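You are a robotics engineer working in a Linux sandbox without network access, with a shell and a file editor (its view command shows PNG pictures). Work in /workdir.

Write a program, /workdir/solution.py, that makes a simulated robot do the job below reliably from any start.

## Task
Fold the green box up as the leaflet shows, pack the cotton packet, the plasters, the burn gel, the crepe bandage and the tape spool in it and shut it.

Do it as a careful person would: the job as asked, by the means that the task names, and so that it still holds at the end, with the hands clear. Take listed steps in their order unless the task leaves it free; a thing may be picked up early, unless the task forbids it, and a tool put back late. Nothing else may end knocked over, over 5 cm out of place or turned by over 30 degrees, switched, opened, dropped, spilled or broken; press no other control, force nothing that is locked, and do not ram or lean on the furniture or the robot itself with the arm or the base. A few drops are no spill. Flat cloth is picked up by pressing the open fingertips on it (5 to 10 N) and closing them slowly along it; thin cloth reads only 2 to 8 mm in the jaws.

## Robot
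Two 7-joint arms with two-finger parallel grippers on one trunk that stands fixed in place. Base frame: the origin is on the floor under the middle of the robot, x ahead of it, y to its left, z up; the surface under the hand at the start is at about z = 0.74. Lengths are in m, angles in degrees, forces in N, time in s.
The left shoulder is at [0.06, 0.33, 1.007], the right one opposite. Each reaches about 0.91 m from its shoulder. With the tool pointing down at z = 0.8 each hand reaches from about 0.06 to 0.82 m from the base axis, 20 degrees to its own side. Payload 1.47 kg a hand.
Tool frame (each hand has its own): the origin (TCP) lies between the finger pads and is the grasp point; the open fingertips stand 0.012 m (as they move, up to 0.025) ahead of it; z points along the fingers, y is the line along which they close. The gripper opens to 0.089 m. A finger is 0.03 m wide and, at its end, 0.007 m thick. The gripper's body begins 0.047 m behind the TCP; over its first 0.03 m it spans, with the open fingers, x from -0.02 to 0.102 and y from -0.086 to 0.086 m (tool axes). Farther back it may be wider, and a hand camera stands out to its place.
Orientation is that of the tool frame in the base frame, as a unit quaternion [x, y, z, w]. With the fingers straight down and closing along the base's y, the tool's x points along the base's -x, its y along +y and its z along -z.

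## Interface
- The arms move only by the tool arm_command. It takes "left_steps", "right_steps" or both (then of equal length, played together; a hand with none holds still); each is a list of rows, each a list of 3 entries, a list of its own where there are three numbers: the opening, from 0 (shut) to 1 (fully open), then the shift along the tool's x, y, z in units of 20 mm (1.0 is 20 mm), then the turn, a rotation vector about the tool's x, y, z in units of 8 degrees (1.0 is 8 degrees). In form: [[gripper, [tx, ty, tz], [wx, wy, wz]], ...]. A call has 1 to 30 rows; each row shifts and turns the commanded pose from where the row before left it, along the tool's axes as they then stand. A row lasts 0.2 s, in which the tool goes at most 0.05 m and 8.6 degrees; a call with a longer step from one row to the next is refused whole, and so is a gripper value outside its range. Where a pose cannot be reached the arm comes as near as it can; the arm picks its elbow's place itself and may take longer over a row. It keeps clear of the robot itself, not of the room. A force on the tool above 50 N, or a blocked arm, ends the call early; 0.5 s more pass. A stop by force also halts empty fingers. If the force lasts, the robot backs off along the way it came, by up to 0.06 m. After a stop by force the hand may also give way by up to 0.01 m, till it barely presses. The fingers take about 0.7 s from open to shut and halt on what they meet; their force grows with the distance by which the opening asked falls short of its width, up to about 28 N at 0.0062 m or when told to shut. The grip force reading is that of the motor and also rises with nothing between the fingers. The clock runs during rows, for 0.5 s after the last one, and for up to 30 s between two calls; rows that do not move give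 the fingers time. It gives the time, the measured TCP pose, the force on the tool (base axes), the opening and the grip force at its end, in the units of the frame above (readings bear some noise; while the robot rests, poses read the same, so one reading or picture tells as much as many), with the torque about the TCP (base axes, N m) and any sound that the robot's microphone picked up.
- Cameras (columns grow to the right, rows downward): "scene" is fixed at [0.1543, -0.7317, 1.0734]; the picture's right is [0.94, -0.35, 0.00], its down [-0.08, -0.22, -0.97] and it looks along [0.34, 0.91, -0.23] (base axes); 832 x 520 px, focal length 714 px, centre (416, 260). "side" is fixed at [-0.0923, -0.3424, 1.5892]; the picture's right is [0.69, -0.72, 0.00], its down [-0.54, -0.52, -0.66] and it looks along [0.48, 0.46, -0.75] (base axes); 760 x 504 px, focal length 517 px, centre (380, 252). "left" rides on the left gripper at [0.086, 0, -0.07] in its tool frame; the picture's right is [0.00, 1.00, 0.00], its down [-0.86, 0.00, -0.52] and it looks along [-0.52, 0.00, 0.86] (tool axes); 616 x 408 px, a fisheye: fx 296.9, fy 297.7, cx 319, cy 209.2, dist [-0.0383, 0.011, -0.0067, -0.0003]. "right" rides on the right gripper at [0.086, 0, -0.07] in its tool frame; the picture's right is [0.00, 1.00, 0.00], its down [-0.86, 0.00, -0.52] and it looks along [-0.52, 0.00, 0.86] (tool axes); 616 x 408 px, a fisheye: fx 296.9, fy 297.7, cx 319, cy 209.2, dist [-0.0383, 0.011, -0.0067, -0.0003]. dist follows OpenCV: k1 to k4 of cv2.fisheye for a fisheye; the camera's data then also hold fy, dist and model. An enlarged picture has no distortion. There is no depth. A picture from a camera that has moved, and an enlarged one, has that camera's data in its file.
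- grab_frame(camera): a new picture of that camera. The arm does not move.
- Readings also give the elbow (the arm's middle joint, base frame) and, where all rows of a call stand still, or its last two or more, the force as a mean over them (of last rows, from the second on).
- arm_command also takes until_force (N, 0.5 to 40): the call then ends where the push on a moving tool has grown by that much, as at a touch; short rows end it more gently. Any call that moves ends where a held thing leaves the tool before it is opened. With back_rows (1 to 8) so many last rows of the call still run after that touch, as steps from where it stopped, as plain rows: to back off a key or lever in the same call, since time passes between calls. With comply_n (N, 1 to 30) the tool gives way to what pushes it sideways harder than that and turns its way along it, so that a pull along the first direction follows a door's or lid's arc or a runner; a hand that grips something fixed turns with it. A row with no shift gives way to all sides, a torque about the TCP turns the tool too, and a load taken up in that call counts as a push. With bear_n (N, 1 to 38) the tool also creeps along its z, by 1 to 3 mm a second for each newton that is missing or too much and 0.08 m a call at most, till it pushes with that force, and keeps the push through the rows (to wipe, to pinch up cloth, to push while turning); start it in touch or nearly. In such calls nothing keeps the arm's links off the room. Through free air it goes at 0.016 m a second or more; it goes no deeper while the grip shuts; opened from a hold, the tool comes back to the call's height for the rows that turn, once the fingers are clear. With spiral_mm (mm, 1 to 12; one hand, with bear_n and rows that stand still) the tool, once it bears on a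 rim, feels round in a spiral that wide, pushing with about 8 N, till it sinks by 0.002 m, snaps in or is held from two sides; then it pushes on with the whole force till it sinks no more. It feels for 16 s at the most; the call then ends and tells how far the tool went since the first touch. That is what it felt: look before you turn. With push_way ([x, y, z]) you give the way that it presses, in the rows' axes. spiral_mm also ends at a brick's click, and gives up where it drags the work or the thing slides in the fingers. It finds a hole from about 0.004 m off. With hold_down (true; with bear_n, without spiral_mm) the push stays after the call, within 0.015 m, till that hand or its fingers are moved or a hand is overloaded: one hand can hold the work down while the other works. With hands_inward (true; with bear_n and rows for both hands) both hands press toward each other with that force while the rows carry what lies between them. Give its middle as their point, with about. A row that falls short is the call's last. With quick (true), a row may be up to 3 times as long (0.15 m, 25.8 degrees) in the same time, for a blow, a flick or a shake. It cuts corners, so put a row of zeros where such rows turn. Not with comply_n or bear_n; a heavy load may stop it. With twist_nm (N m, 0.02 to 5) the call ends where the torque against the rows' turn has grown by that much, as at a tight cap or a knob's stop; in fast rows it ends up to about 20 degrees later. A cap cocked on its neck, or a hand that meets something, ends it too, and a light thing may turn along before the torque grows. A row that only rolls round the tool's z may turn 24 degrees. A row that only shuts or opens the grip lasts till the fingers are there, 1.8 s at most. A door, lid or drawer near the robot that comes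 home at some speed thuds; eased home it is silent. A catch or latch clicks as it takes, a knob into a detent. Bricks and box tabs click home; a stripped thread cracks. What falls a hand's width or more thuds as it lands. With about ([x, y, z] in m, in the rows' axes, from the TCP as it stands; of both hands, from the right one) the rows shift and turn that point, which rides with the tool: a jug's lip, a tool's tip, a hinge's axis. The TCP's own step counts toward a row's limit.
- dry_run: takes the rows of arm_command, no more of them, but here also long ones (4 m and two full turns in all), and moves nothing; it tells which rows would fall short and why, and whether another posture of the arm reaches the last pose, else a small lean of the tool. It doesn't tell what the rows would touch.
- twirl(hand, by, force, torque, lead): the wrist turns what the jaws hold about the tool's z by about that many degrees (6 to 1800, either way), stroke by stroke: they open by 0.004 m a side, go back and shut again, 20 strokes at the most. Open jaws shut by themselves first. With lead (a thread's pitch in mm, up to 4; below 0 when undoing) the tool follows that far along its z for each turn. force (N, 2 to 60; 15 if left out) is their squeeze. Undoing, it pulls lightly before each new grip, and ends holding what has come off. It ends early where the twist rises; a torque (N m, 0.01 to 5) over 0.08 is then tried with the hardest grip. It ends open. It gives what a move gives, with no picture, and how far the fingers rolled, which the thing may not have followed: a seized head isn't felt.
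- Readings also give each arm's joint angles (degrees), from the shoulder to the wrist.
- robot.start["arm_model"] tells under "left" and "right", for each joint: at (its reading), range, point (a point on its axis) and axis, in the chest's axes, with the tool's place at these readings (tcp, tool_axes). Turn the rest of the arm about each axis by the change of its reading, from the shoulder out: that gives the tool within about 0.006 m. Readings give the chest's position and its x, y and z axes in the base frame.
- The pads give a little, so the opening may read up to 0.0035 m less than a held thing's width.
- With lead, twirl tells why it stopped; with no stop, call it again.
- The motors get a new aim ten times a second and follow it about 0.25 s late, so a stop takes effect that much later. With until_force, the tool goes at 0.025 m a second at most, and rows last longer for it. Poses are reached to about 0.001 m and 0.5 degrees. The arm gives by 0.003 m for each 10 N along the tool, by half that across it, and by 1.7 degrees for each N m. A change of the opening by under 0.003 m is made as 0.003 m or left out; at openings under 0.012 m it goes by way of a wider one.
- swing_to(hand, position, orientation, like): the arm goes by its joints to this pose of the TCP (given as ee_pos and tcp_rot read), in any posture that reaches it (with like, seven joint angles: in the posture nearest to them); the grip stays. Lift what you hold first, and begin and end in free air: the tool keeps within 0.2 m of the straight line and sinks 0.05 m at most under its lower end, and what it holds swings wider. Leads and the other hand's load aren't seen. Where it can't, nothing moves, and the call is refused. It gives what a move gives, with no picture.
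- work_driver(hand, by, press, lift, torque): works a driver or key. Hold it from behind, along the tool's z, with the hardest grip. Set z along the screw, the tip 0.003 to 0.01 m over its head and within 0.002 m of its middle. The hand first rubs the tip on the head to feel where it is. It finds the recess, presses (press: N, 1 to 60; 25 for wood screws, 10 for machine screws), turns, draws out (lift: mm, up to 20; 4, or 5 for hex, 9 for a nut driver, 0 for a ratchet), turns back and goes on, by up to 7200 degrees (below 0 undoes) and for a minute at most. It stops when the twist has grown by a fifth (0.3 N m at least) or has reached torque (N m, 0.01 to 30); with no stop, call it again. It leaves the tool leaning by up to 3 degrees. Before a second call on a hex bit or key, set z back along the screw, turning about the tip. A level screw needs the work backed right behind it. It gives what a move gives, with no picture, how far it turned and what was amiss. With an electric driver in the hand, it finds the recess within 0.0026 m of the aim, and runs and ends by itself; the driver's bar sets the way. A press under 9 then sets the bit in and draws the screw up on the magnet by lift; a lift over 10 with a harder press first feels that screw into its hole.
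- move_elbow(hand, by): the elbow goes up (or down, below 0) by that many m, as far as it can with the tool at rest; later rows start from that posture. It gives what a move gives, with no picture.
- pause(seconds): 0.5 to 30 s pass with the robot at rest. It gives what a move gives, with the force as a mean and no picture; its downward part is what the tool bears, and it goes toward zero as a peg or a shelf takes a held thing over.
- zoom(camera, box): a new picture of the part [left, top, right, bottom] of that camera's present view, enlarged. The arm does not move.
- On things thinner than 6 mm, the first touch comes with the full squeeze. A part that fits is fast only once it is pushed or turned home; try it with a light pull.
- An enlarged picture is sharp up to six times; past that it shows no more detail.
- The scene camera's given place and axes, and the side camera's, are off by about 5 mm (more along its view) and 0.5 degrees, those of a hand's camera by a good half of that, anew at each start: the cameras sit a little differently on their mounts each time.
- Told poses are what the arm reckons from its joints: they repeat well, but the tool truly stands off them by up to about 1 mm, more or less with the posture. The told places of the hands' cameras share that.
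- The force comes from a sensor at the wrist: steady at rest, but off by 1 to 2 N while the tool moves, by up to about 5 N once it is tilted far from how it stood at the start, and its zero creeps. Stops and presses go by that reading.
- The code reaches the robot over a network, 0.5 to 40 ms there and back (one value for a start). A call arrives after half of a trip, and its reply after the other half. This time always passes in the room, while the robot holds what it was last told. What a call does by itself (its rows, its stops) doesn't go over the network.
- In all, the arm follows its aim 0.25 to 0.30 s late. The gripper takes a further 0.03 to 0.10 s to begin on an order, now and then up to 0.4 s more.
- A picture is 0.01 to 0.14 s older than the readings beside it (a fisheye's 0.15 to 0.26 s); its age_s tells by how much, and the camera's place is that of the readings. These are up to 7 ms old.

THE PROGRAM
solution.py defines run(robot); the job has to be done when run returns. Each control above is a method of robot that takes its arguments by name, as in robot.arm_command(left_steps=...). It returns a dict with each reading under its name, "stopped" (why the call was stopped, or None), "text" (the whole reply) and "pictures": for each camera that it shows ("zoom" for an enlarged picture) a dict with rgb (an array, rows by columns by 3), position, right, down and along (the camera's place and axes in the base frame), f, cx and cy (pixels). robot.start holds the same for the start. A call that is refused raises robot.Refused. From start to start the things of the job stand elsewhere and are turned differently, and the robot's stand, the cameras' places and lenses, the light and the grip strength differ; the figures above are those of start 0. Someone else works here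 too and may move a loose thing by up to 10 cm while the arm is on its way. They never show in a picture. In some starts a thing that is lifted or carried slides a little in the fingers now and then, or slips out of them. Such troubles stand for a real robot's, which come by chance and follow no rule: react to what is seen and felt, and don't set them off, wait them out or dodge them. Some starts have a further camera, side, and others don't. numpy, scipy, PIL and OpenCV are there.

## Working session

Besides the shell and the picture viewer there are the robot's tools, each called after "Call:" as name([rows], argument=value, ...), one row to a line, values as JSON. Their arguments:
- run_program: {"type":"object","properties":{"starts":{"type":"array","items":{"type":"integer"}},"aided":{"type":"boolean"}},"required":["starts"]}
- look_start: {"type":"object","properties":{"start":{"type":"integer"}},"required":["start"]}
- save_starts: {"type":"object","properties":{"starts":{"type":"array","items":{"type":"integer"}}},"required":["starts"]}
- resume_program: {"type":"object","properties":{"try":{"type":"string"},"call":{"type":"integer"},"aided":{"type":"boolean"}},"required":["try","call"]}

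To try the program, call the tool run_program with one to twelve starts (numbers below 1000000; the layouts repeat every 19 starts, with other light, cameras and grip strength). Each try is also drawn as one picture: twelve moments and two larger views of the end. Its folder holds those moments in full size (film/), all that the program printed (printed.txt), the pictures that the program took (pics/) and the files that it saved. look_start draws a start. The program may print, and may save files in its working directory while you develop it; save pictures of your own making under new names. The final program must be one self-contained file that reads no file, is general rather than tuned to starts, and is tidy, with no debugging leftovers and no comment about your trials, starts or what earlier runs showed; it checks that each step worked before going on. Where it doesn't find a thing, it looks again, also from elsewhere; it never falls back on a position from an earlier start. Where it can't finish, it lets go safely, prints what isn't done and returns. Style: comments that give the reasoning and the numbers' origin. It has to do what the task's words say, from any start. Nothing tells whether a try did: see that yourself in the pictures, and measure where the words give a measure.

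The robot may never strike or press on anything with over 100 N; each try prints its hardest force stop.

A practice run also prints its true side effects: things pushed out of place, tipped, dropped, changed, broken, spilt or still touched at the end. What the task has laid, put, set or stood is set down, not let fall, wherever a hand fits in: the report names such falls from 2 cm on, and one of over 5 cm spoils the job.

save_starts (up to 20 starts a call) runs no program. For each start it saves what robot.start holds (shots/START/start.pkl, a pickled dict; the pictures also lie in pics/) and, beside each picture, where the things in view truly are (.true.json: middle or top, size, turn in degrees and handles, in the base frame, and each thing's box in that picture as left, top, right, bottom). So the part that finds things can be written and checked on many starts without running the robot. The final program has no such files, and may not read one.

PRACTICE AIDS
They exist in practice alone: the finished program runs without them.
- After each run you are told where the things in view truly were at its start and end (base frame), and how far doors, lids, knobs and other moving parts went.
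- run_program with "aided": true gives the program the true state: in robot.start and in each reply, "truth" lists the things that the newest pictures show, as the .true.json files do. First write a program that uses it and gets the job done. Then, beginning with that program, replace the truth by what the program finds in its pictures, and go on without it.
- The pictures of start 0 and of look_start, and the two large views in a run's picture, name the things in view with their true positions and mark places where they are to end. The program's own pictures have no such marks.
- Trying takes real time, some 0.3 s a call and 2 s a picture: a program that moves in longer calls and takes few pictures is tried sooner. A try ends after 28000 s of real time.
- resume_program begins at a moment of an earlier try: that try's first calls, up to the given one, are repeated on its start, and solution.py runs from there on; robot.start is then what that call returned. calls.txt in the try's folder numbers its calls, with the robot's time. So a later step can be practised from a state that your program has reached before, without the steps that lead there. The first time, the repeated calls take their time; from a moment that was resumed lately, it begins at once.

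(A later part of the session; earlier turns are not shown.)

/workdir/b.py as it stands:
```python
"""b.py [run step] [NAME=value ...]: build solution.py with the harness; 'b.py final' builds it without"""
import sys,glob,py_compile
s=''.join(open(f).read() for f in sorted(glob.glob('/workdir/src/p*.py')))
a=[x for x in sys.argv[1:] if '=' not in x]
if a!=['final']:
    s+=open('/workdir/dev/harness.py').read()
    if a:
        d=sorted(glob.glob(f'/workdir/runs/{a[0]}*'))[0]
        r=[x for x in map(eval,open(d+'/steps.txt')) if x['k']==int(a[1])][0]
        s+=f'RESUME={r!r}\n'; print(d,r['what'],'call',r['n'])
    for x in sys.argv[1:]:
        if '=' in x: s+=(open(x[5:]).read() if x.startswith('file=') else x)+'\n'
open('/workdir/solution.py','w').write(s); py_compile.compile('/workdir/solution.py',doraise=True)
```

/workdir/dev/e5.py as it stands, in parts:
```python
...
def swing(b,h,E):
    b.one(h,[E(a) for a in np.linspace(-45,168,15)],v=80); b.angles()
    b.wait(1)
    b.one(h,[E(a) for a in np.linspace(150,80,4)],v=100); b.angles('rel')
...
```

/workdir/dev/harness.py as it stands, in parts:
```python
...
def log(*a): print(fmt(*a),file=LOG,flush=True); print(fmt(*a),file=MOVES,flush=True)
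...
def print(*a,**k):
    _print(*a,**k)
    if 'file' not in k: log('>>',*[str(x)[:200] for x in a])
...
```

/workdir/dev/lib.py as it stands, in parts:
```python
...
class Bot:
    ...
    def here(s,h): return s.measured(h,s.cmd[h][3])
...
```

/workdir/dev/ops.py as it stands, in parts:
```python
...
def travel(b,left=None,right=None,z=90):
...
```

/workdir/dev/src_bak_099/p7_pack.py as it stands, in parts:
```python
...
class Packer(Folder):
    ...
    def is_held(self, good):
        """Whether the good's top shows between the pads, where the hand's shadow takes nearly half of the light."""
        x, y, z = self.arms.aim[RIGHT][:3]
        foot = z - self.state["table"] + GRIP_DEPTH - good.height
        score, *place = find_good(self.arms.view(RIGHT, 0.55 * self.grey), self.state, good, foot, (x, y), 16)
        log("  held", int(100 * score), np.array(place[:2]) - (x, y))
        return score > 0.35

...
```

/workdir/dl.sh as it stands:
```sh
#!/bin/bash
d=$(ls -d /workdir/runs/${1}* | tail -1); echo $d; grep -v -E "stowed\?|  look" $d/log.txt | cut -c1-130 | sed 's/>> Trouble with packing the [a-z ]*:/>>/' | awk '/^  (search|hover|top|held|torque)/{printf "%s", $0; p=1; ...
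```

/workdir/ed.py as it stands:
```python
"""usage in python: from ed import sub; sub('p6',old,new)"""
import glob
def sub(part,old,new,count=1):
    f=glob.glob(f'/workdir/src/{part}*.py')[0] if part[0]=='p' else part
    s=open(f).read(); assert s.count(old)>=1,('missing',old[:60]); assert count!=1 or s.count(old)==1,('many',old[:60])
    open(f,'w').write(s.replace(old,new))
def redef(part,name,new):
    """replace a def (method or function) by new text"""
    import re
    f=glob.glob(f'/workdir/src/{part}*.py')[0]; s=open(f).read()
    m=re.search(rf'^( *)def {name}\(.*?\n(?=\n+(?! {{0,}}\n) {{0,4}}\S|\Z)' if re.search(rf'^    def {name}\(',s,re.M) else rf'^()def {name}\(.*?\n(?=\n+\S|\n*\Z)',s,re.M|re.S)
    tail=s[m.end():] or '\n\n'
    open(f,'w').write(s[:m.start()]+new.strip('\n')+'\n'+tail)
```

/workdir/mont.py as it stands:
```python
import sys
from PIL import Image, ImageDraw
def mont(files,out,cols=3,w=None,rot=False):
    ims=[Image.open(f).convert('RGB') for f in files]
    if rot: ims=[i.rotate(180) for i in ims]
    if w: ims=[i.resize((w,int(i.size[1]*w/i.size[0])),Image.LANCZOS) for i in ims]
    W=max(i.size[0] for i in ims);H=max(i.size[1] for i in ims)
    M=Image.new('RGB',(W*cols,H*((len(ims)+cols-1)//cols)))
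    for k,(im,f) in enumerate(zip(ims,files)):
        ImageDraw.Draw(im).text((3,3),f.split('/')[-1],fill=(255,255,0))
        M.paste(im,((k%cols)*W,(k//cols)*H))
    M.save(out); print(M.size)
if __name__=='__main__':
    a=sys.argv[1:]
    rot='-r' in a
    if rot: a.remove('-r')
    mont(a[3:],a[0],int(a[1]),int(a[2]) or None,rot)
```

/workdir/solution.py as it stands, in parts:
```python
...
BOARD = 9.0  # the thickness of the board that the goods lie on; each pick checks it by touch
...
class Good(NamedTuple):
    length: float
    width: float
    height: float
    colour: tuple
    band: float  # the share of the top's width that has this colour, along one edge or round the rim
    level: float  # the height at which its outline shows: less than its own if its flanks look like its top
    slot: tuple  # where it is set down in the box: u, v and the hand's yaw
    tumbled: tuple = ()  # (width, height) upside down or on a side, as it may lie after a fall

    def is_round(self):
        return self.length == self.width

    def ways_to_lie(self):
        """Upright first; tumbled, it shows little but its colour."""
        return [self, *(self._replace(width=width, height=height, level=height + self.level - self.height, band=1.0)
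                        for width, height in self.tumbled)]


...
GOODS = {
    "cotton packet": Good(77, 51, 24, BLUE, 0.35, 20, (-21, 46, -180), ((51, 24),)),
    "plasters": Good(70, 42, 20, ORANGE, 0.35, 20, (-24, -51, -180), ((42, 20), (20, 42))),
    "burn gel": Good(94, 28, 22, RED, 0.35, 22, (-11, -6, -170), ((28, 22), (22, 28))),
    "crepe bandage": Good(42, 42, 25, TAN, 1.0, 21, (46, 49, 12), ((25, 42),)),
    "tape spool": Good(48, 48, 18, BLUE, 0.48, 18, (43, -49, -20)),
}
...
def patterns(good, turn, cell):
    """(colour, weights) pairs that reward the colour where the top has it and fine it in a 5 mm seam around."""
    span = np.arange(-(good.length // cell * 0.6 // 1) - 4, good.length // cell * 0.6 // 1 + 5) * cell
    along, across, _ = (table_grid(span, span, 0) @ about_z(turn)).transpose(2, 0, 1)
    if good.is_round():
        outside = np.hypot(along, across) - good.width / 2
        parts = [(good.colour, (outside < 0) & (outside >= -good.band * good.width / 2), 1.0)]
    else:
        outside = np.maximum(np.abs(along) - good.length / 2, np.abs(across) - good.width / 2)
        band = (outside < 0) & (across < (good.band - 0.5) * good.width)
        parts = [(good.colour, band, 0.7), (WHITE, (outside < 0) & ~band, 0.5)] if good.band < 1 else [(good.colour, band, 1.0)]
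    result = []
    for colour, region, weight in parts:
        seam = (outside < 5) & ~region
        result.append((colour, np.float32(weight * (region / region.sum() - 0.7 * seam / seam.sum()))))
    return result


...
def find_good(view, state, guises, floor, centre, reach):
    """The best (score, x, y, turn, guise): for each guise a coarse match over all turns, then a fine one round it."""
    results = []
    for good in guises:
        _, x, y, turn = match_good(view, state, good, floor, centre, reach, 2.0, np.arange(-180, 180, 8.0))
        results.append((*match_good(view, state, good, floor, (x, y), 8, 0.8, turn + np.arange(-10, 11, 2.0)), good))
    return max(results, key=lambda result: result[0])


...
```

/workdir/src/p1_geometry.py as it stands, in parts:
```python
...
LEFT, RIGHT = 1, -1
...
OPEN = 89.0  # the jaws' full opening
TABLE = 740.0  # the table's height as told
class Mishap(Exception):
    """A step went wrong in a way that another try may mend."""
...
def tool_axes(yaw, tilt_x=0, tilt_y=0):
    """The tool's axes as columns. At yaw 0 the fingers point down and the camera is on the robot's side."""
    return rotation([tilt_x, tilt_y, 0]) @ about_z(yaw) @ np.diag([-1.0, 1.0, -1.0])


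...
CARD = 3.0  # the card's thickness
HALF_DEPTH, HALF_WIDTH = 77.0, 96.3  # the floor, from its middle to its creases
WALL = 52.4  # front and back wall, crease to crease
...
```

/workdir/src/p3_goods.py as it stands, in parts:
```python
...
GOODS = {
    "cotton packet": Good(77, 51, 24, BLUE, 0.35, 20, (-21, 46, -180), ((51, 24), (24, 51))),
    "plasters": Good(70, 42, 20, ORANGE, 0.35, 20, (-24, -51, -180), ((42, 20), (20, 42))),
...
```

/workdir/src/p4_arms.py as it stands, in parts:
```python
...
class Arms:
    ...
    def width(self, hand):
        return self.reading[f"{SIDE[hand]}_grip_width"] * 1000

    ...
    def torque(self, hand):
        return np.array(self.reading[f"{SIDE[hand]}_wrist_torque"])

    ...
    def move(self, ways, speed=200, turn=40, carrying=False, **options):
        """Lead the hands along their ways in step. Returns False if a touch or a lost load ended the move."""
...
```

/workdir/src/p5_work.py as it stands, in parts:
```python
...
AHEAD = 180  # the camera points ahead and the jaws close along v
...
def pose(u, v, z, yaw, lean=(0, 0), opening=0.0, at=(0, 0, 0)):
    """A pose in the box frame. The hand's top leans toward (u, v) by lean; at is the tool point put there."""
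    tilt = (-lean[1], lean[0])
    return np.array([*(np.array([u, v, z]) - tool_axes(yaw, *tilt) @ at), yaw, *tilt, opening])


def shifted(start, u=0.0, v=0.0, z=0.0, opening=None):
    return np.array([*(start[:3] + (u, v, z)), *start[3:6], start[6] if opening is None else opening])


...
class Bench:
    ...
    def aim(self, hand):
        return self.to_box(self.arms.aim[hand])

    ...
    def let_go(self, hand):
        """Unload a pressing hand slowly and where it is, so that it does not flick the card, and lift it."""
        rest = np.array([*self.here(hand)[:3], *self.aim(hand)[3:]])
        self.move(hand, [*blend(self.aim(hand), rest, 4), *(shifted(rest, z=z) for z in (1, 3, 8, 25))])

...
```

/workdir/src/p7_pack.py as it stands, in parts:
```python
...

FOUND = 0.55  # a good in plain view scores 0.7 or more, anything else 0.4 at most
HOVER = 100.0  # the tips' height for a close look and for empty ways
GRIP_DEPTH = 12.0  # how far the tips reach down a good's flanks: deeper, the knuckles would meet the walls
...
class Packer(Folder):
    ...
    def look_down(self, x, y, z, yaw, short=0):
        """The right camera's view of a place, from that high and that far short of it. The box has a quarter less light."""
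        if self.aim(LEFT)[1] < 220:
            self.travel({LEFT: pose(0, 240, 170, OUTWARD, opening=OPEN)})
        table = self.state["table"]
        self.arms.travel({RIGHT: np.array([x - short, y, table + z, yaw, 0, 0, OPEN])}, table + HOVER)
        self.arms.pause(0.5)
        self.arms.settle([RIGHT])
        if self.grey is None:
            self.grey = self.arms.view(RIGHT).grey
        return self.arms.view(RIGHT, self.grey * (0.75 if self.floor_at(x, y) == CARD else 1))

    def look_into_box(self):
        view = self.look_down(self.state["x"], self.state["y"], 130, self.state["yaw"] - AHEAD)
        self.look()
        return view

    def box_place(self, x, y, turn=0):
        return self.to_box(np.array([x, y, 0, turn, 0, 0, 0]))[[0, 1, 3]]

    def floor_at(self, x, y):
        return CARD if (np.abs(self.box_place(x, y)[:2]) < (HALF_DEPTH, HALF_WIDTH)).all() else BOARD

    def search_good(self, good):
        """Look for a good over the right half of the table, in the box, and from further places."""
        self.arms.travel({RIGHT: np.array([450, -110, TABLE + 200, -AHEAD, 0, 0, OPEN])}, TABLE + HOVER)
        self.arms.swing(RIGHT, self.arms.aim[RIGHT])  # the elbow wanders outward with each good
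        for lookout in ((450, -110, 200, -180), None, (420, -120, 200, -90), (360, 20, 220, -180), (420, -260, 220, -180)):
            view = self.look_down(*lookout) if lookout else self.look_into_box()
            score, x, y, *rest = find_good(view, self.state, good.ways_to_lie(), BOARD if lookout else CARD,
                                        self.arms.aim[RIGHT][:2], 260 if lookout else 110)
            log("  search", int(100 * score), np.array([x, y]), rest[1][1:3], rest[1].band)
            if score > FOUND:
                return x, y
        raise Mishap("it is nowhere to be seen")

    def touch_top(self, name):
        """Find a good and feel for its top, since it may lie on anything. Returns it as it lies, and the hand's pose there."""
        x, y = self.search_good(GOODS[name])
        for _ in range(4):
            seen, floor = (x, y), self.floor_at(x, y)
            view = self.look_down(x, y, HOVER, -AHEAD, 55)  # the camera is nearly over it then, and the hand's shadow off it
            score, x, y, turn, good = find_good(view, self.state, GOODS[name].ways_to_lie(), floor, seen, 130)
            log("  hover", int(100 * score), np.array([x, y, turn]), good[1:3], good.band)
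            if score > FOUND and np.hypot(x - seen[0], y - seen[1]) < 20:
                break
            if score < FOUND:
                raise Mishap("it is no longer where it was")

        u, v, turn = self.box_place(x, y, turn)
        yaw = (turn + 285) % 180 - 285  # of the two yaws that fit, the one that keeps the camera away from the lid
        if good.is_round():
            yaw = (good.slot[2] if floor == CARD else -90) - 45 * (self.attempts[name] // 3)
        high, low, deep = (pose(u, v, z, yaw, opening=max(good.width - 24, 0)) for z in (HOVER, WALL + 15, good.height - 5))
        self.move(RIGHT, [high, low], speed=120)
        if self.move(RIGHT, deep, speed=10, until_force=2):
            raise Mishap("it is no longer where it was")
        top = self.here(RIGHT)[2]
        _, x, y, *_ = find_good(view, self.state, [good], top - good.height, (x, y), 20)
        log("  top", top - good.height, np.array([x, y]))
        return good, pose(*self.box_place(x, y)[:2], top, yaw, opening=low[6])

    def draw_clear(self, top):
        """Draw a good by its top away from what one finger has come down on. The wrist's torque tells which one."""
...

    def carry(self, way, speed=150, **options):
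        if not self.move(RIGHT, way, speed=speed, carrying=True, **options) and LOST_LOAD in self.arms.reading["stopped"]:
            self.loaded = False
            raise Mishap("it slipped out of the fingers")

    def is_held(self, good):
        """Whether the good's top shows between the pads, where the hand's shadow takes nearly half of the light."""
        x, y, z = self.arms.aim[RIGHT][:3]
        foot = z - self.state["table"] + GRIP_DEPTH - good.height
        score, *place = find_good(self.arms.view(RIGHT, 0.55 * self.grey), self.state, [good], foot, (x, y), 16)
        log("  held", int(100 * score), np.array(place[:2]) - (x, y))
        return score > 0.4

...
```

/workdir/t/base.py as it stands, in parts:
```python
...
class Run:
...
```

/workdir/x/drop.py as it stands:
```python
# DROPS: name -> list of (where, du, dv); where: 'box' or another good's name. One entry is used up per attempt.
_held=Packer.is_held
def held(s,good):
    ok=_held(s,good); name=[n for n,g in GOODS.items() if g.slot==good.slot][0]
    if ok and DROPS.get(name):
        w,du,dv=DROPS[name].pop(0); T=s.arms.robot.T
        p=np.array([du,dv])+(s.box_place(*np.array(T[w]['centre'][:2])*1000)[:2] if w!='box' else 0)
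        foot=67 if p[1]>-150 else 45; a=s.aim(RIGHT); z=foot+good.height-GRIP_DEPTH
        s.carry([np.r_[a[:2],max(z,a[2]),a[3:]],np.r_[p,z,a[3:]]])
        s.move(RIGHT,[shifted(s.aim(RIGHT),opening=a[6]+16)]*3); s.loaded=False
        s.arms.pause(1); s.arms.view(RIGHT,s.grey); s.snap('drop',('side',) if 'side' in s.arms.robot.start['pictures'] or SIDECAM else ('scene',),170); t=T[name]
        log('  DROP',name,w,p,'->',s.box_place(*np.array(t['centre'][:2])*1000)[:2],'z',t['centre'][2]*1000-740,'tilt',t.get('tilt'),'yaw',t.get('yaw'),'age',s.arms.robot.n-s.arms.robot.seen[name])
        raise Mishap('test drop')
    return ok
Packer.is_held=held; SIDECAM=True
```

```bash
cd /workdir && cat > /tmp/e.py <<'EOF'
from ed import *
f='/workdir/src/p7_pack.py'; s=open(f).read()
a=s.index('    def search_good('); b=s.index('    def carry(')
s=s[:a]+'''    def search_good(self, good):
        """Look for a good over the table, in the box and from further places, and take a close look at what seems to be it.

        Returns that close view, the good's place and turn, and the good as it lies.
        """
        self.arms.travel({RIGHT: np.array([450, -110, TABLE + 200, -AHEAD, 0, 0, OPEN])}, TABLE + HOVER)
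        self.arms.swing(RIGHT, self.arms.aim[RIGHT])  # the elbow wanders outward with each good
        for lookout in ((450, -110, 200, -180), None, (420, -120, 200, -90), (360, 20, 220, -180), (420, -260, 220, -180)):
            view = self.look_down(*lookout) if lookout else self.look_into_box()
            score, x, y, *_ = find_good(view, self.state, good.ways_to_lie(), BOARD if lookout else CARD,
                                        self.arms.aim[RIGHT][:2], 260 if lookout else 110)
            log("  search", int(100 * score), np.array([x, y]))
            for _ in range(3):
                if score < LIKELY:
                    break
                seen = x, y
                view = self.look_down(x, y, HOVER, -AHEAD, 55)  # the camera is nearly over it then, and the hand's shadow off it
                score, x, y, turn, guise = find_good(view, self.state, good.ways_to_lie(), self.floor_at(x, y), seen, 130)
                log("  hover", int(100 * score), np.array([x, y, turn]), guise[1:3], guise.band)
                if score > FOUND and np.hypot(x - seen[0], y - seen[1]) < 20:
                    return view, x, y, turn, guise
        raise Mishap("it is nowhere to be seen")

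    def touch_top(self, name):
        """Find a good and feel for its top, since it may lie on anything. Returns it as it lies, and the hand's pose there."""
        view, x, y, turn, good = self.search_good(GOODS[name])
        u, v, turn = self.box_place(x, y, turn)
        yaw = (turn + 285) % 180 - 285  # of the two yaws that fit, the one that keeps the camera away from the lid
        if good.is_round():
            yaw = (good.slot[2] if self.floor_at(x, y) == CARD else -90) - 45 * (self.attempts[name] // 3)
        high, low, deep = (pose(u, v, z, yaw, opening=max(good.width - 24, 0)) for z in (HOVER, WALL + 15, good.height - 5))
        self.move(RIGHT, [high, low], speed=120)
        if self.move(RIGHT, deep, speed=10, until_force=2):
            raise Mishap("it is no longer where it was")
        top = self.here(RIGHT)[2]
        _, x, y, *_ = find_good(view, self.state, [good], top - good.height, (x, y), 20)
        log("  top", top - good.height, np.array([x, y]))
        return good, pose(*self.box_place(x, y)[:2], top, yaw, opening=low[6])

    def blocked_side(self):
        """Which finger (1 or -1 along the closing line) has come down on something, by the torque of pressing on it."""
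        light = self.arms.torque(RIGHT)
        self.move(RIGHT, shifted(self.here(RIGHT), z=-2))
        return np.sign((light - self.arms.torque(RIGHT)) @ tool_axes(*self.arms.aim[RIGHT][3:6])[:, 0])

    def draw_aside(self, top, side):
        """Draw a good by its top along the closing line. That makes room beside it, or topples it if it stands on edge."""
        above = shifted(top, z=8)
        self.move(RIGHT, [shifted(above, opening=self.aim(RIGHT)[6]), above, above, above], speed=60)
        self.move(RIGHT, [shifted(top, z=-2), shifted(top, *28 * side * tool_axes(top[3])[:2, 1], -2)], speed=20)
        self.let_go(RIGHT)

    def pick(self, name):
        """Take a good across its width. Returns it as it lay, and the pose in which it was taken."""
        good, top = self.touch_top(name)
        inside = (np.abs(top[:2]) < (HALF_DEPTH, HALF_WIDTH)).all()
        if good.height > 1.5 * good.width:
            self.draw_aside(top, np.sign(tool_axes(top[3])[:2, 1] @ top[:2]) * (-1 if inside else 1))  # away from the wall
            raise Mishap("it stood on edge")
        wide = shifted(top, z=8, opening=good.width + (9 if inside else 15))  # the box is cramped
        self.move(RIGHT, [shifted(top, z=8), wide, wide, wide], speed=60)
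        self.move(RIGHT, shifted(wide, z=-8 - GRIP_DEPTH), speed=12, until_force=3)
        if self.here(RIGHT)[2] > top[2] - GRIP_DEPTH / 2:
            self.draw_aside(top, -self.blocked_side())
            raise Mishap("the fingers found no room beside it")
        for opening in good.width + np.arange(6, -13, -3):  # by feel, in the jaws' smallest steps: the goods crush easily
            self.move(RIGHT, shifted(self.aim(RIGHT), opening=opening))
            if self.arms.reading["right_grasp_force"] > 2.5:  # empty jaws at rest read under 1 N
                self.loaded = True
                return good, self.aim(RIGHT)
        raise Mishap("the jaws closed on nothing")

'''+s[b:]
open(f,'w').write(s)
sub('p7','''FOUND = 0.55  # a good in plain view scores 0.7 or more, anything else 0.4 at most''','''FOUND, LIKELY = 0.55, 0.4  # a good in plain view scores 0.65 or more; other things seldom reach 0.4''')
sub('p7','yaw, 0, 0, OPEN])}, table + HOVER)','yaw, 0, 0, 20 if short else OPEN])}, table + HOVER)')
sub('p7','return score > 0.4','return score > 0.3')
EOF
python3 - < /tmp/e.py; python3 b.py 093_start17 19 STOP_AFTER=25 "SNAP=(25,)" file=x/drop.py "DROPS={'cotton packet':[('box',-21,-86)],'plasters':[('box',-24,-90)],'burn gel':[('box',-11,-42)],'crepe bandage':[('box',42,-2)],'tape spool':[('box',43,-98)]}"
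```

```text
/workdir/runs/093_start17 packing the cotton packet call 353
```

Call:
resume_program(try="runs/093_start17", call=353, aided=true)

```text
start 17: the program ran to its end; ended at 1628 s after 848 calls; force stops 0; side effects: aid tape was dropped, not set down; tape spool was let fall 5 cm into its place; picture: runs/104_start17/film.png
truly, at the start (base frame, m): green box middle [0.406, 0.213, 0.741], turned -92.0 degrees; cotton packet middle [0.473, -0.077, 0.761], turned -86.0 degrees; green box inside top [0.408, 0.213, 0.743], turned -92.0 degrees; plasters middle [0.385, -0.161, 0.759], turned -100.0 degrees; burn gel middle [0.28, -0.105, 0.76], turned -90.0 degrees; crepe bandage middle [0.466, -0.173, 0.761], turned -94.0 degrees; tape spool middle [0.377, -0.062, 0.758], turned -94.0 degrees; goods board middle [0.378, -0.112, 0.744], turned -94.0 degrees; green box front wall middle [0.303, 0.217, 0.741], turned to -0.0 degrees (shut 90.0, open 0.0); green box back wall middle [0.509, 0.21, 0.741], turned to -0.0 degrees (shut 90.0, open 0.0); green box left side middle [0.41, 0.336, 0.741], turned to 0.0 degrees (shut 90.0, open 0.0); green box wall top middle [0.273, 0.218, 0.741], turned to -0.0 degrees (shut 90.0, open 0.0); green box right side middle [0.402, 0.09, 0.741], turned to 0.0 degrees (shut 90.0, open 0.0); green box left front ear middle [0.308, 0.34, 0.741], turned to -0.0 degrees (shut 90.0, open 0.0); green box left back ear middle [0.513, 0.333, 0.741], turned to 0.0 degrees (shut 90.0, open 0.0); green box inner wall middle [0.244, 0.219, 0.741], turned to -0.0 degrees (shut 90.0, open 0.0)
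truly, at the end (base frame, m): green box middle [0.394, 0.157, 0.741], turned -90.0 degrees; cotton packet middle [0.369, 0.21, 0.755], turned 0.0 degrees; green box inside top [0.396, 0.157, 0.743], turned -90.0 degrees; plasters middle [0.37, 0.092, 0.753], turned -1.0 degrees; burn gel middle [0.383, 0.15, 0.757], turned 10.0 degrees; crepe bandage middle [0.447, 0.171, 0.764], turned -91.0 degrees; tape spool middle [0.431, 0.049, 0.764], turned -1.0 degrees; green box left lid wing middle [0.56, 0.249, 0.836], turned to 90.2 degrees (shut 90.0, open 0.0); green box right lid wing middle [0.56, 0.066, 0.836], turned to 92.7 degrees (shut 90.0, open 0.0); green box left side middle [0.394, 0.252, 0.768], turned to 91.3 degrees (shut 90.0, open 0.0); green box left back ear middle [0.468, 0.223, 0.767], turned to 88.4 degrees (shut 90.0, open 0.0); green box right side middle [0.394, 0.061, 0.768], turned to 91.5 degrees (shut 90.0, open 0.0); green box lid flap middle [0.625, 0.157, 0.883], turned to 56.9 degrees (shut 90.0, open 0.0); green box lid middle [0.569, 0.157, 0.817], turned to -0.6 degrees (shut 90.0, open 0.0); green box right back ear middle [0.467, 0.09, 0.767], turned to 90.9 degrees (shut 90.0, open 0.0); green box wall top middle [0.32, 0.156, 0.794], turned to 93.5 degrees (shut 90.0, open 0.0)
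truly, parts that move: green box front wall turns from 90 (shut) to 0 (open) degrees: -0 at the start, -0 to 90.6 on the way, 89.5 at the end; green box back wall turns from 90 (shut) to 0 (open) degrees: -0 at the start, -0.1 to 41.3 on the way, 37.9 at the end; green box left side turns from 90 (shut) to 0 (open) degrees: 0 at the start, 0 to 157.7 on the way, 91.3 at the end; green box wall top turns from 90 (shut) to 0 (open) degrees: -0 at the start, -0 to 97.7 on the way, 93.5 at the end; green box right side turns from 90 (shut) to 0 (open) degrees: 0 at the start, 0 to 157.8 on the way, 91.5 at the end; green box left front ear turns from 90 (shut) to 0 (open) degrees: -0 at the start, -68.2 to 164.4 on the way, 89.6 at the end; green box left back ear turns from 90 (shut) to 0 (open) degrees: 0 at the start, -68.2 to 165.1 on the way, 88.4 at the end; green box inner wall turns from 90 (shut) to 0 (open) degrees: -0 at the start, -0.8 to 110.4 on the way, 85.7 at the end
Trouble with packing the cotton packet: test drop
Trouble with packing the plasters: test drop
Trouble with packing the burn gel: test drop
Trouble with packing the crepe bandage: test drop
Trouble with packing the crepe bandage: the fingers found no room beside it
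Trouble with packing the crepe bandage: it is not held well enough to go into its place
Trouble with packing the crepe bandage: it is not held well enough to go into its place
Trouble with packing the crepe bandage: it is not held well enough to go into its place
Trouble with packing the crepe bandage: it is not held well enough to go into its place
Trouble with packing the tape spool: test drop
Trouble with packing the tape spool: it is nowhere to be seen
Trouble with packing the tape spool: it is nowhere to be seen
Trouble with packing the tape spool: it is nowhere to be seen
Trouble with packing the tape spool: it is nowhere to be seen
Trouble with packing the tape spool: it is nowhere to be seen
Trouble with packing the tape spool: it is nowhere to be seen
Trouble with packing the tape spool: it is nowhere to be seen
Stopped: packing the tape spool failed. Not done: packing the tape spool; checking the packed goods; shutting the lid.
```

```bash
cd /workdir && ./dl.sh
```

```text
/workdir/runs/104_start17
19 packing the cotton packet #353 t510
  search 76 [473.5,-77.7]  hover 77 [473.5,-77.5,-86.1] (51,24) 0.4  top 9.5 [473.7,-77.4]  held 53 [-0.4,0]
  DROP cotton packet box [-21,-86] -> [-22.9,-32.5] z 15.0 tilt 180 yaw -1.0 age 0
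>> test drop
  search 88 [373.4,118.5]  hover 95 [370,122.2,-180.8] (51,24) 1.0  top 3.4 [370.2,122.3]  held 67 [-1.4,-0.7]
20 packing the plasters #422 t597
  search 80 [384.6,-160.9]  hover 86 [385.1,-161,-100.3] (42,20) 0.4  top 9.5 [385.1,-161]  held 55 [-0.6,-0.6]
  DROP plasters box [-24,-90] -> [-26.1,-52.8] z 13.0 tilt 180 yaw 0.0 age 0
>> test drop
  search 85 [369.2,98.8]  hover 98 [365.2,102,-180] (42,20) 1.0  top 3.7 [365.2,102]  held 61 [0.2,-1]
21 making room for the burn gel #488 t682
22 packing the burn gel #504 t702
  search 74 [280.9,-104.7]  hover 82 [281.1,-105,-90] (28,22) 0.4  top 9.7 [281.1,-104.6]  held 58 [0.9,-0.4]
  DROP burn gel box [-11,-42] -> [-7.7,-15.5] z 17.0 tilt 90 yaw 3.0 age 0
>> test drop
  search 75 [387.4,133.4]  hover 72 [383.4,139,3.5] (22,28) 1.0  top 3.3 [383.5,139]  held 52 [11.3,0.1]
23 packing the crepe bandage #570 t789
  search 81 [467.6,-172.4]  hover 91 [466.6,-173.6,-190] (42,25) 1.0  top 9.5 [467,-173.6]  held 71 [1,1.4]
  DROP crepe bandage box [42,-2] -> [48.2,-45.2] z 24.0 tilt 90 yaw 69.0 age 0
>> test drop
  search 71 [444.3,96.7]  hover 80 [440.3,111.3,-190] (42,25) 1.0  top 19.8 [444.4,109.8]
>> the fingers found no room beside it
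  search 76 [447.2,106]  hover 78 [444.4,122.2,-190] (42,25) 1.0  top 17.8 [447.6,120.9]  held 66 [-9.4,6.7]
>> it is not held well enough to go into its place
  search 74 [446.2,104]  hover 79 [443.1,120.4,-190] (42,25) 1.0  top 17.8 [446.1,119.1]  held 66 [-10.3,7.3]
>> it is not held well enough to go into its place
  search 74 [447.6,103.8]  hover 79 [444.6,119.7,-190] (42,25) 1.0  top 18.4 [447.8,118.3]  held 68 [-10.8,6.5]
>> it is not held well enough to go into its place
  search 75 [446.9,103]  hover 79 [444,119.6,-190] (42,25) 1.0  top 19.7 [447.9,118]  held 63 [-1.4,10.7]
>> it is not held well enough to go into its place
24 packing the tape spool #816 t1190
  search 66 [377.5,-61.7]  hover 95 [377.9,-62.1,-190] (48,18) 0.5  top 9.5 [377.9,-62.1]  held 55 [-1,1.5]
  DROP tape spool box [43,-98] -> [37.9,-108.7] z 24.0 tilt 90 yaw -1.0 age 0
>> test drop
  search 7 [426.4,38]  search 47 [353.9,209.5]  hover 46 [385.7,208.2,-190] (48,18) 0.5  hover 45 [386.3,208.3,-190] (48,18) 0.5  hover 45 [386.5,208.3,-190] (48,18) 0.5  search 0 [160.5,-379.8]  search 48 [357.2,207.3]  hover 45 [355,208.5,-190] (48,18) 0.5  hover 44 [353.8,209.2,-190] (48,18) 0.5  hover 45 [354.4,208.8,-190] (48,18) 0.5  search 0 [161.8,-518.4]
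>> it is nowhere to be seen
  search 4 [427.4,38.2]  search 46 [353,209.7]  hover 45 [385.7,208,-190] (48,18) 0.5  hover 46 [353.7,208.7,-190] (48,18) 0.5  hover 46 [385.8,208.3,-190] (48,18) 0.5  search 0 [161.5,-379.1]  search 47 [358,207.4]  hover 46 [355.3,208.5,-190] (48,18) 0.5  hover 46 [355,208.3,-190] (48,18) 0.5  hover 46 [355.2,208.2,-190] (48,18) 0.5  search 0 [160.6,-520.1]
>> it is nowhere to be seen
  search 4 [427,38.4]  search 47 [353,210.1]  hover 45 [386,208.6,-190] (48,18) 0.5  hover 45 [353.3,208.4,-190] (48,18) 0.5  hover 47 [355.5,208.1,-190] (48,18) 0.5  search 0 [159.3,-380]  search 49 [358.3,207.1]  hover 46 [355,208.2,-190] (48,18) 0.5  hover 45 [354.1,208.5,-190] (48,18) 0.5  hover 45 [354.6,208.9,-190] (48,18) 0.5  search 0 [160.2,-519.4]
>> it is nowhere to be seen
  search 6 [425.8,38.3]  search 47 [352.9,210.3]  hover 45 [385.9,208.5,-190] (48,18) 0.5  hover 46 [353.8,208.1,-190] (48,18) 0.5  hover 45 [385.9,208.9,-190] (48,18) 0.5  search 0 [159.2,-379.8]  search 48 [356.7,207]  hover 46 [354.4,208.5,-190] (48,18) 0.5  hover 45 [354.1,208.4,-190] (48,18) 0.5  hover 45 [386.1,208.5,-190] (48,18) 0.5  search 0 [161.7,-519.2]
>> it is nowhere to be seen
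  search 5 [426.5,38.2]  search 47 [353.1,210.4]  hover 45 [385.8,208.4,-190] (48,18) 0.5  hover 46 [353.2,208.5,-190] (48,18) 0.5  hover 46 [355,208.1,-190] (48,18) 0.5  search 0 [160.3,-378.6]  search 46 [357.3,207.4]  hover 45 [355,208.5,-190] (48,18) 0.5  hover 45 [354,208.5,-190] (48,18) 0.5  hover 45 [385.7,208.7,-190] (48,18) 0.5  search 0 [160.6,-518.7]
>> it is nowhere to be seen
  search 3 [426.9,39]  search 47 [353.7,210.1]  hover 45 [385.8,208.4,-190] (48,18) 0.5  hover 45 [386.2,208.3,-190] (48,18) 0.5  hover 45 [386.3,207.9,-190] (48,18) 0.5  search 0 [161,-379]  search 46 [386,207.6]  hover 46 [353.4,208.6,-190] (48,18) 0.5  hover 47 [385.3,208.2,-190] (48,18) 0.5  hover 46 [354,208.5,-190] (48,18) 0.5  search 0 [160.1,-518.8]
>> it is nowhere to be seen
  search 4 [427.2,38.3]  search 47 [353.1,210.6]  hover 45 [354.8,208.5,-190] (48,18) 0.5  hover 45 [354.6,208.5,-190] (48,18) 0.5  hover 45 [354.2,208.6,-190] (48,18) 0.5  search 0 [160.2,-379.8]  search 48 [357,206.9]  hover 45 [354.5,208.5,-190] (48,18) 0.5  hover 46 [354.9,207.9,-190] (48,18) 0.5  hover 45 [354.4,208.4,-190] (48,18) 0.5  search 0 [163,-518.9]
>> it is nowhere to be seen
>> Stopped: packing the tape spool failed. Not done: packing the tape spool; checking the packed goods; shutting the lid.
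end 1199 real 831
  stowed? cotton packet 90 [-2.7,7.2,-0.9]
  stowed? plasters 91 [0.9,-13,-181.6]
  stowed? burn gel 72 [0.6,0.1,-170.3]
  stowed? crepe bandage 79 [9.1,-35.9,-91.8]
  stowed? tape spool 48 [-83.8,103.4,-190.3]
(1440, 636)
```

View /tmp/a.png

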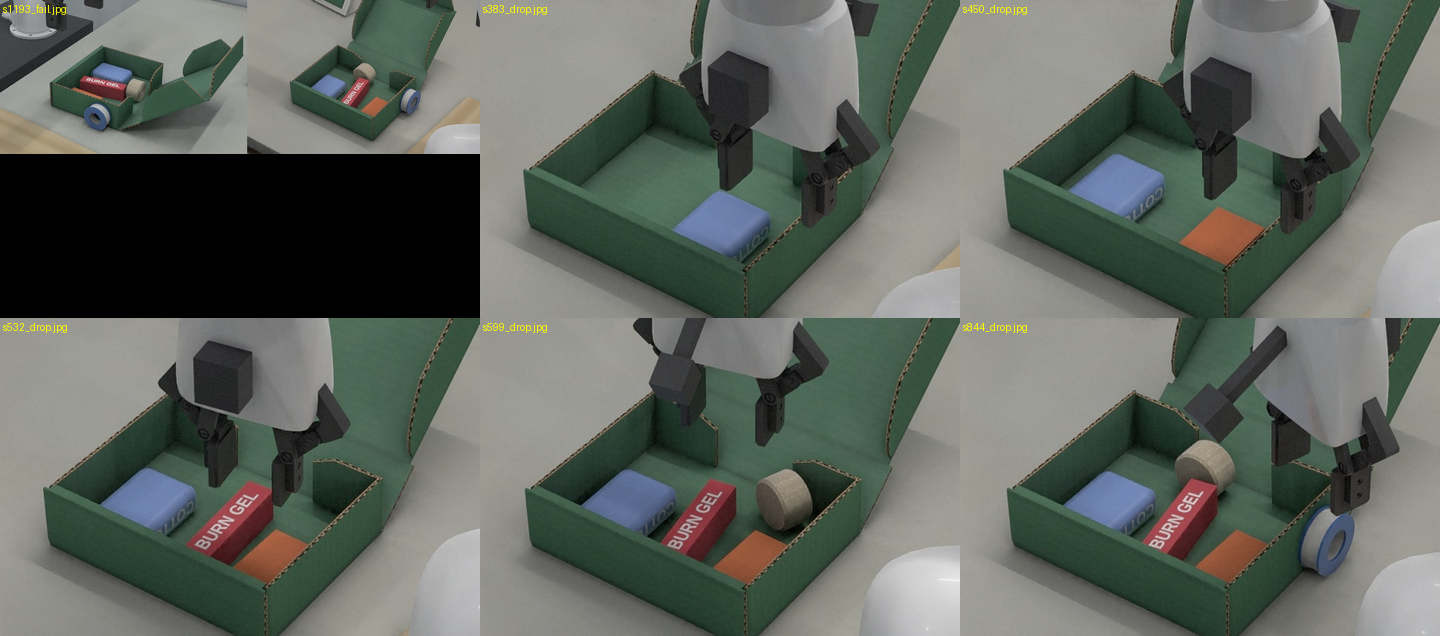

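```bash
cd /workdir && cat > /tmp/e.py <<'EOF'
from ed import *
sub('p3','''along one edge or round the rim''','''along one edge or round the rim''')
sub('p3','''    tumbled: tuple = ()  # (width, height) upside down or on a side, as it may lie after a fall''','''    tumbled: tuple  # (width, height, band) upside down or on a side, as after a fall; a band below 0 lines both edges''')
sub('p3','''        """Upright first; tumbled, it shows little but its colour."""
        return [self, *(self._replace(width=width, height=height, level=height + self.level - self.height, band=1.0)
                        for width, height in self.tumbled)]''','''        return [self, *(self._replace(width=width, height=height, level=self.level * height / self.height, band=band)
                        for width, height, band in self.tumbled)]''')
sub('p3','((51, 24), (24, 51))','((51, 24, 1), (24, 51, 1))')
sub('p3','((42, 20), (20, 42))','((42, 20, 1), (20, 42, 1))')
sub('p3','((28, 22), (22, 28))','((28, 22, 1), (22, 28, 1))')
sub('p3','((25, 42),)','((25, 42, 1),)')
sub('p3','(43, -49, -20))','(43, -49, -20), ((18, 48, -0.14),))')
sub('p3','''        band = (outside < 0) & (across < (good.band - 0.5) * good.width)''','''        band = (outside < 0) & ((across if good.band > 0 else -np.abs(across)) < (abs(good.band) - 0.5) * good.width)''')
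EOF
python3 - < /tmp/e.py; cat > t/g6.py <<'EOF'
exec(open('/workdir/t/base.py').read())
R=Run(sys.argv[1]); name=sys.argv[2]; ns=[n for n,r in R.L.items() if r['hand']==-1]; g=R.view(ns[0]).grey; fs=[]
for n in ns:
    r=R.L[n]
    if not int(sys.argv[3])<n<int(sys.argv[4]) or (n-1 in R.L and R.L[n-1]['hand']==1): continue
    c=np.array(r['truth'][name]['centre'])*1000; p=np.array(r['poses'][-1]); v=R.view(n,g*(.75 if p[1]>60 else 1)); top=2*(c[2]-740)-(3 if c[1]>60 else 0)
    W=GOODS[name].ways_to_lie(); fs.append(R.F[n][0][:-4]+'png')
    f=lambda w,fl:(np.array(find_good(v,r['state'],[w],fl,c[:2]+3,40)[:4])*(100,1,1,1)-(0,*c[:2],0)).round()
    print(n,p[:4].round(),*[f(w,3 if p[1]>60 else 9) for w in W],'|',*[f(w,top-w.height) for w in W])
sys.path.insert(0,'/workdir'); from mont import mont; mont([fs[int(i)] for i in sys.argv[5:]],'/tmp/a.png',3,500)
EOF
python3 t/g6.py 104 'crepe bandage' 600 670 0; python3 t/g6.py 104 'tape spool' 845 890 0 1 6
```

```text
609 [ 450. -110.  940. -180.] [  67.   -2.    3. -190.] [ 71.   2. -12.  97.] | [  68.    3.   -8. -190.] [70. -1. -7. 97.]
612 [ 389.   96.  839. -180.] [  80.   -1.    0. -190.] [75.  2. -1. 70.] | [  69.    4.   -1. -190.] [75.  2. -1. 70.]
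632 [ 450. -109.  940. -180.] [  69.   -3.    3. -190.] [ 76.   1. -13.  88.] | [  69.    2.   -9. -190.] [73. -2. -8. 92.]
635 [ 392.  107.  840. -180.] [  79.   -1.    0. -190.] [  76.    2.   -1. -103.] | [  69.    3.   -1. -190.] [  76.    2.   -1. -103.]
649 [447. 121. 821. -32.] [  61.   25.  -10. -190.] [62. 11. -7. 78.] | [  14.  -41.   24. -190.] [ 22. -36.  23. -44.]
(1500, 331)
856 [ 450. -110.  940. -180.] [   8.   -5.  -11. -190.] [ 31.   6.  -6. 174.] | [   7.    5.  -25. -190.] [ 34.   6.  -1. 174.]
859 [ 393.  158.  870. -180.] [  10.   -3.  -10. -190.] [ 34.  -7. -13.   0.] | [   7.    2.    9. -190.] [ 34.  -8. -15.   1.]
865 [ 299.  210.  840. -180.] [   9.    6.  -20. -190.] [  27.  -17.    4. -175.] | [   6.   -3.   10. -190.] [ 27. -14.   1.   4.]
868 [ 330.  208.  839. -180.] [  11.    2.  -21. -190.] [ 31.  12.   2. 169.] | [   8.   -2.   10. -190.] [ 31.  12.  -1. -11.]
871 [ 331.  209.  840. -180.] [  12.    0.  -20. -190.] [  31.  -13.    4. -173.] | [   9.   -2.   10. -190.] [ 31.  12.  -1. -11.]
874 [ 420. -120.  940.  -90.] [   0.  -37.  -37. -190.] [   0.  -37.  -37. -175.] | [   0.  -37.  -37. -190.] [   0.  -37.  -37. -175.]
877 [ 360.   20.  960. -180.] [   7.    2.  -21. -190.] [  42.    6.   -1. -182.] | [   7.    2.  -23. -190.] [  44.    0.    0. -181.]
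880 [ 302.  207.  839. -180.] [  12.    5.  -20. -190.] [ 30. -12.   3.   9.] | [   9.   -3.   10. -190.] [  30.  -12.   -0. -171.]
883 [ 300.  209.  840. -180.] [  11.    4.  -20. -190.] [ 29. -23.  -3. 157.] | [   8.   -1.   10. -190.] [ 30. -14.   0.   5.]
886 [ 299.  209.  840. -180.] [   9.    6.  -20. -190.] [  27.  -17.    4. -174.] | [   6.  -12.  -20. -190.] [ 27. -16.   0.   5.]
889 [ 421. -259.  958. -180.] [   7.   -3.   -0. -190.] [ 20.  14. -14. 167.] | [   6.    2.  -27. -190.] [ 21.  11.  -3. -17.]
(1500, 331)
```

View /tmp/a.png

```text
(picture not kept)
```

```bash
cd /workdir && cat > t/g7.py <<'EOF'
exec(open('/workdir/t/base.py').read())
R=Run('104'); ns=[n for n,r in R.L.items() if r['hand']==-1]; g=R.view(ns[0]).grey
W0=GOODS['tape spool'].ways_to_lie()[1]
for dim in (.85,.5,.3):
  for wd in (1.15,.95):
    WHITE=(0,360,-1,.22,wd)
    for band in (-.14,-.2):
        w=W0._replace(colour=(223,25,.2,1,dim),band=band,width=18 if band==-.14 else 21,level=42); out=[]
        for n,name in ((856,'tape spool'),(877,'tape spool'),(359,'cotton packet'),(362,'cotton packet')):
            r=R.L[n]; c=np.array(r['truth'][name]['centre'])*1000
            out.append(int(100*find_good(R.view(n,g),r['state'],[w],9,c[:2],40)[0]))
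        print(dim,wd,band,out)
EOF
python3 t/g7.py
```

```text
0.85 1.15 -0.14 [35, 46, 56, 55]
0.85 1.15 -0.2 [32, 40, 58, 57]
0.85 0.95 -0.14 [41, 54, 56, 55]
0.85 0.95 -0.2 [37, 46, 58, 57]
0.5 1.15 -0.14 [44, 58, 56, 55]
0.5 1.15 -0.2 [46, 55, 58, 57]
0.5 0.95 -0.14 [52, 69, 56, 55]
0.5 0.95 -0.2 [54, 65, 58, 57]
0.3 1.15 -0.14 [45, 61, 56, 55]
0.3 1.15 -0.2 [47, 59, 58, 57]
0.3 0.95 -0.14 [53, 72, 56, 55]
0.3 0.95 -0.2 [55, 70, 58, 57]
```

```bash
cd /workdir && cat > /tmp/e.py <<'EOF'
from ed import *
sub('p3','''    tumbled: tuple  # (width, height, band) upside down or on a side, as after a fall; a band below 0 lines both edges''','''    tumbled: tuple = ()  # (width, height) upside down or on a side, as it may lie after a fall''')
sub('p3','''        return [self, *(self._replace(width=width, height=height, level=self.level * height / self.height, band=band)
                        for width, height, band in self.tumbled)]''','''        """The good upright, and tumbled, when it shows little but its colour."""
        return [self, *(self._replace(width=width, height=height, level=self.level * height / self.height, band=1.0)
                        for width, height in self.tumbled)]''')
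sub('p3','((51, 24, 1), (24, 51, 1))','((51, 24), (24, 51))')
sub('p3','((42, 20, 1), (20, 42, 1))','((42, 20), (20, 42))')
sub('p3','((28, 22, 1), (22, 28, 1))','((28, 22), (22, 28))')
sub('p3','((25, 42, 1),)','((25, 42),)')
sub('p3','(43, -49, -20), ((18, 48, -0.14),))','(43, -49, -20))')
sub('p3','''        band = (outside < 0) & ((across if good.band > 0 else -np.abs(across)) < (abs(good.band) - 0.5) * good.width)''','''        band = (outside < 0) & (across < (good.band - 0.5) * good.width)''')
redef('p7','touch_top','''
    def touch_top(self, name):
        """Find a good and feel for its top, since it may lie on anything. Returns it as it lies, and the hand's pose there."""
        def on_middle(z):
            u, v, yaw = self.box_place(x, y, turn)
            yaw = (yaw + 285) % 180 - 285  # of the two yaws that fit, the one that keeps the camera away from the lid
            if good.is_round():  # any yaw fits, so later attempts try others
                yaw = (good.slot[2] if self.floor_at(x, y) == CARD else -90) - 45 * (self.attempts[name] // 3)
            return pose(u, v, z, yaw, opening=max(good.width - 24, 0))

        view, x, y, turn, good = self.search_good(GOODS[name])
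        self.move(RIGHT, [on_middle(HOVER), on_middle(WALL + 15)], speed=120)
        if self.move(RIGHT, on_middle(14), speed=10, until_force=2):  # between the board's height and the lowest good's
            raise Mishap("it is no longer where it was")

        # With the top's height known, the picture tells better where it lies and which way up.
        top = self.here(RIGHT)[2]
        _, x, y, turn, good = max(find_good(view, self.state, [guise], top - guise.height, (x, y), 20)
                                  for guise in GOODS[name].ways_to_lie())
        log("  top", top - good.height, np.array([x, y]), good[1:3])
        return good, on_middle(top)
''')
sub('p7','''        self.move(RIGHT, [shifted(above, opening=self.aim(RIGHT)[6]), above, above, above], speed=60)
        self.move(RIGHT, [shifted(top, z=-2)''','''        self.move(RIGHT, [shifted(top, z=-2)''')
sub('p7','''        above = shifted(top, z=8)
''','''        self.poise(top)
''')
sub('p7','''    def blocked_side(self):''','''    def poise(self, top):
        """Rise to 10 mm over a good's top and take up that pose there, leaving the jaws time to follow."""
        above = shifted(top, z=10)
        self.move(RIGHT, [shifted(self.aim(RIGHT), z=above[2] - self.aim(RIGHT)[2]), above, above, above], speed=60)

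    def blocked_side(self):''')
sub('p7','''        wide = shifted(top, z=8, opening=good.width + (9 if inside else 15))  # the box is cramped
        self.move(RIGHT, [shifted(top, z=8), wide, wide, wide], speed=60)
        self.move(RIGHT, shifted(wide, z=-8 - GRIP_DEPTH), speed=12, until_force=3)''','''        wide = shifted(top, opening=good.width + (9 if inside else 15))  # the box is cramped
        self.poise(wide)
        self.move(RIGHT, shifted(wide, z=-GRIP_DEPTH), speed=12, until_force=3)''')
sub('p3','''    return max(results, key=lambda result: result[0])''','''    return max(results)''')
EOF
python3 - < /tmp/e.py; grep -n "def poise" -A22 src/p7_pack.py
```

```text
91:    def poise(self, top):
92-        """Rise to 10 mm over a good's top and take up that pose there, leaving the jaws time to follow."""
93-        above = shifted(top, z=10)
94-        self.move(RIGHT, [shifted(self.aim(RIGHT), z=above[2] - self.aim(RIGHT)[2]), above, above, above], speed=60)
95-
96-    def blocked_side(self):
97-        """Which finger (1 or -1 along the closing line) has come down on something, by the torque of pressing on it."""
98-        light = self.arms.torque(RIGHT)
99-        self.move(RIGHT, shifted(self.here(RIGHT), z=-2))
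100-        return np.sign((light - self.arms.torque(RIGHT)) @ tool_axes(*self.arms.aim[RIGHT][3:6])[:, 0])
101-
102-    def draw_aside(self, top, side):
103-        """Draw a good by its top along the closing line. That makes room beside it, or topples it if it stands on edge."""
104-        self.poise(top)
105-        self.move(RIGHT, [shifted(top, z=-2), shifted(top, *28 * side * tool_axes(top[3])[:2, 1], -2)], speed=20)
106-        self.let_go(RIGHT)
107-
108-    def pick(self, name):
109-        """Take a good across its width. Returns it as it lay, and the pose in which it was taken."""
110-        good, top = self.touch_top(name)
111-        inside = (np.abs(top[:2]) < (HALF_DEPTH, HALF_WIDTH)).all()
112-        if good.height > 1.5 * good.width:
113-            self.draw_aside(top, np.sign(tool_axes(top[3])[:2, 1] @ top[:2]) * (-1 if inside else 1))  # away from the wall
```

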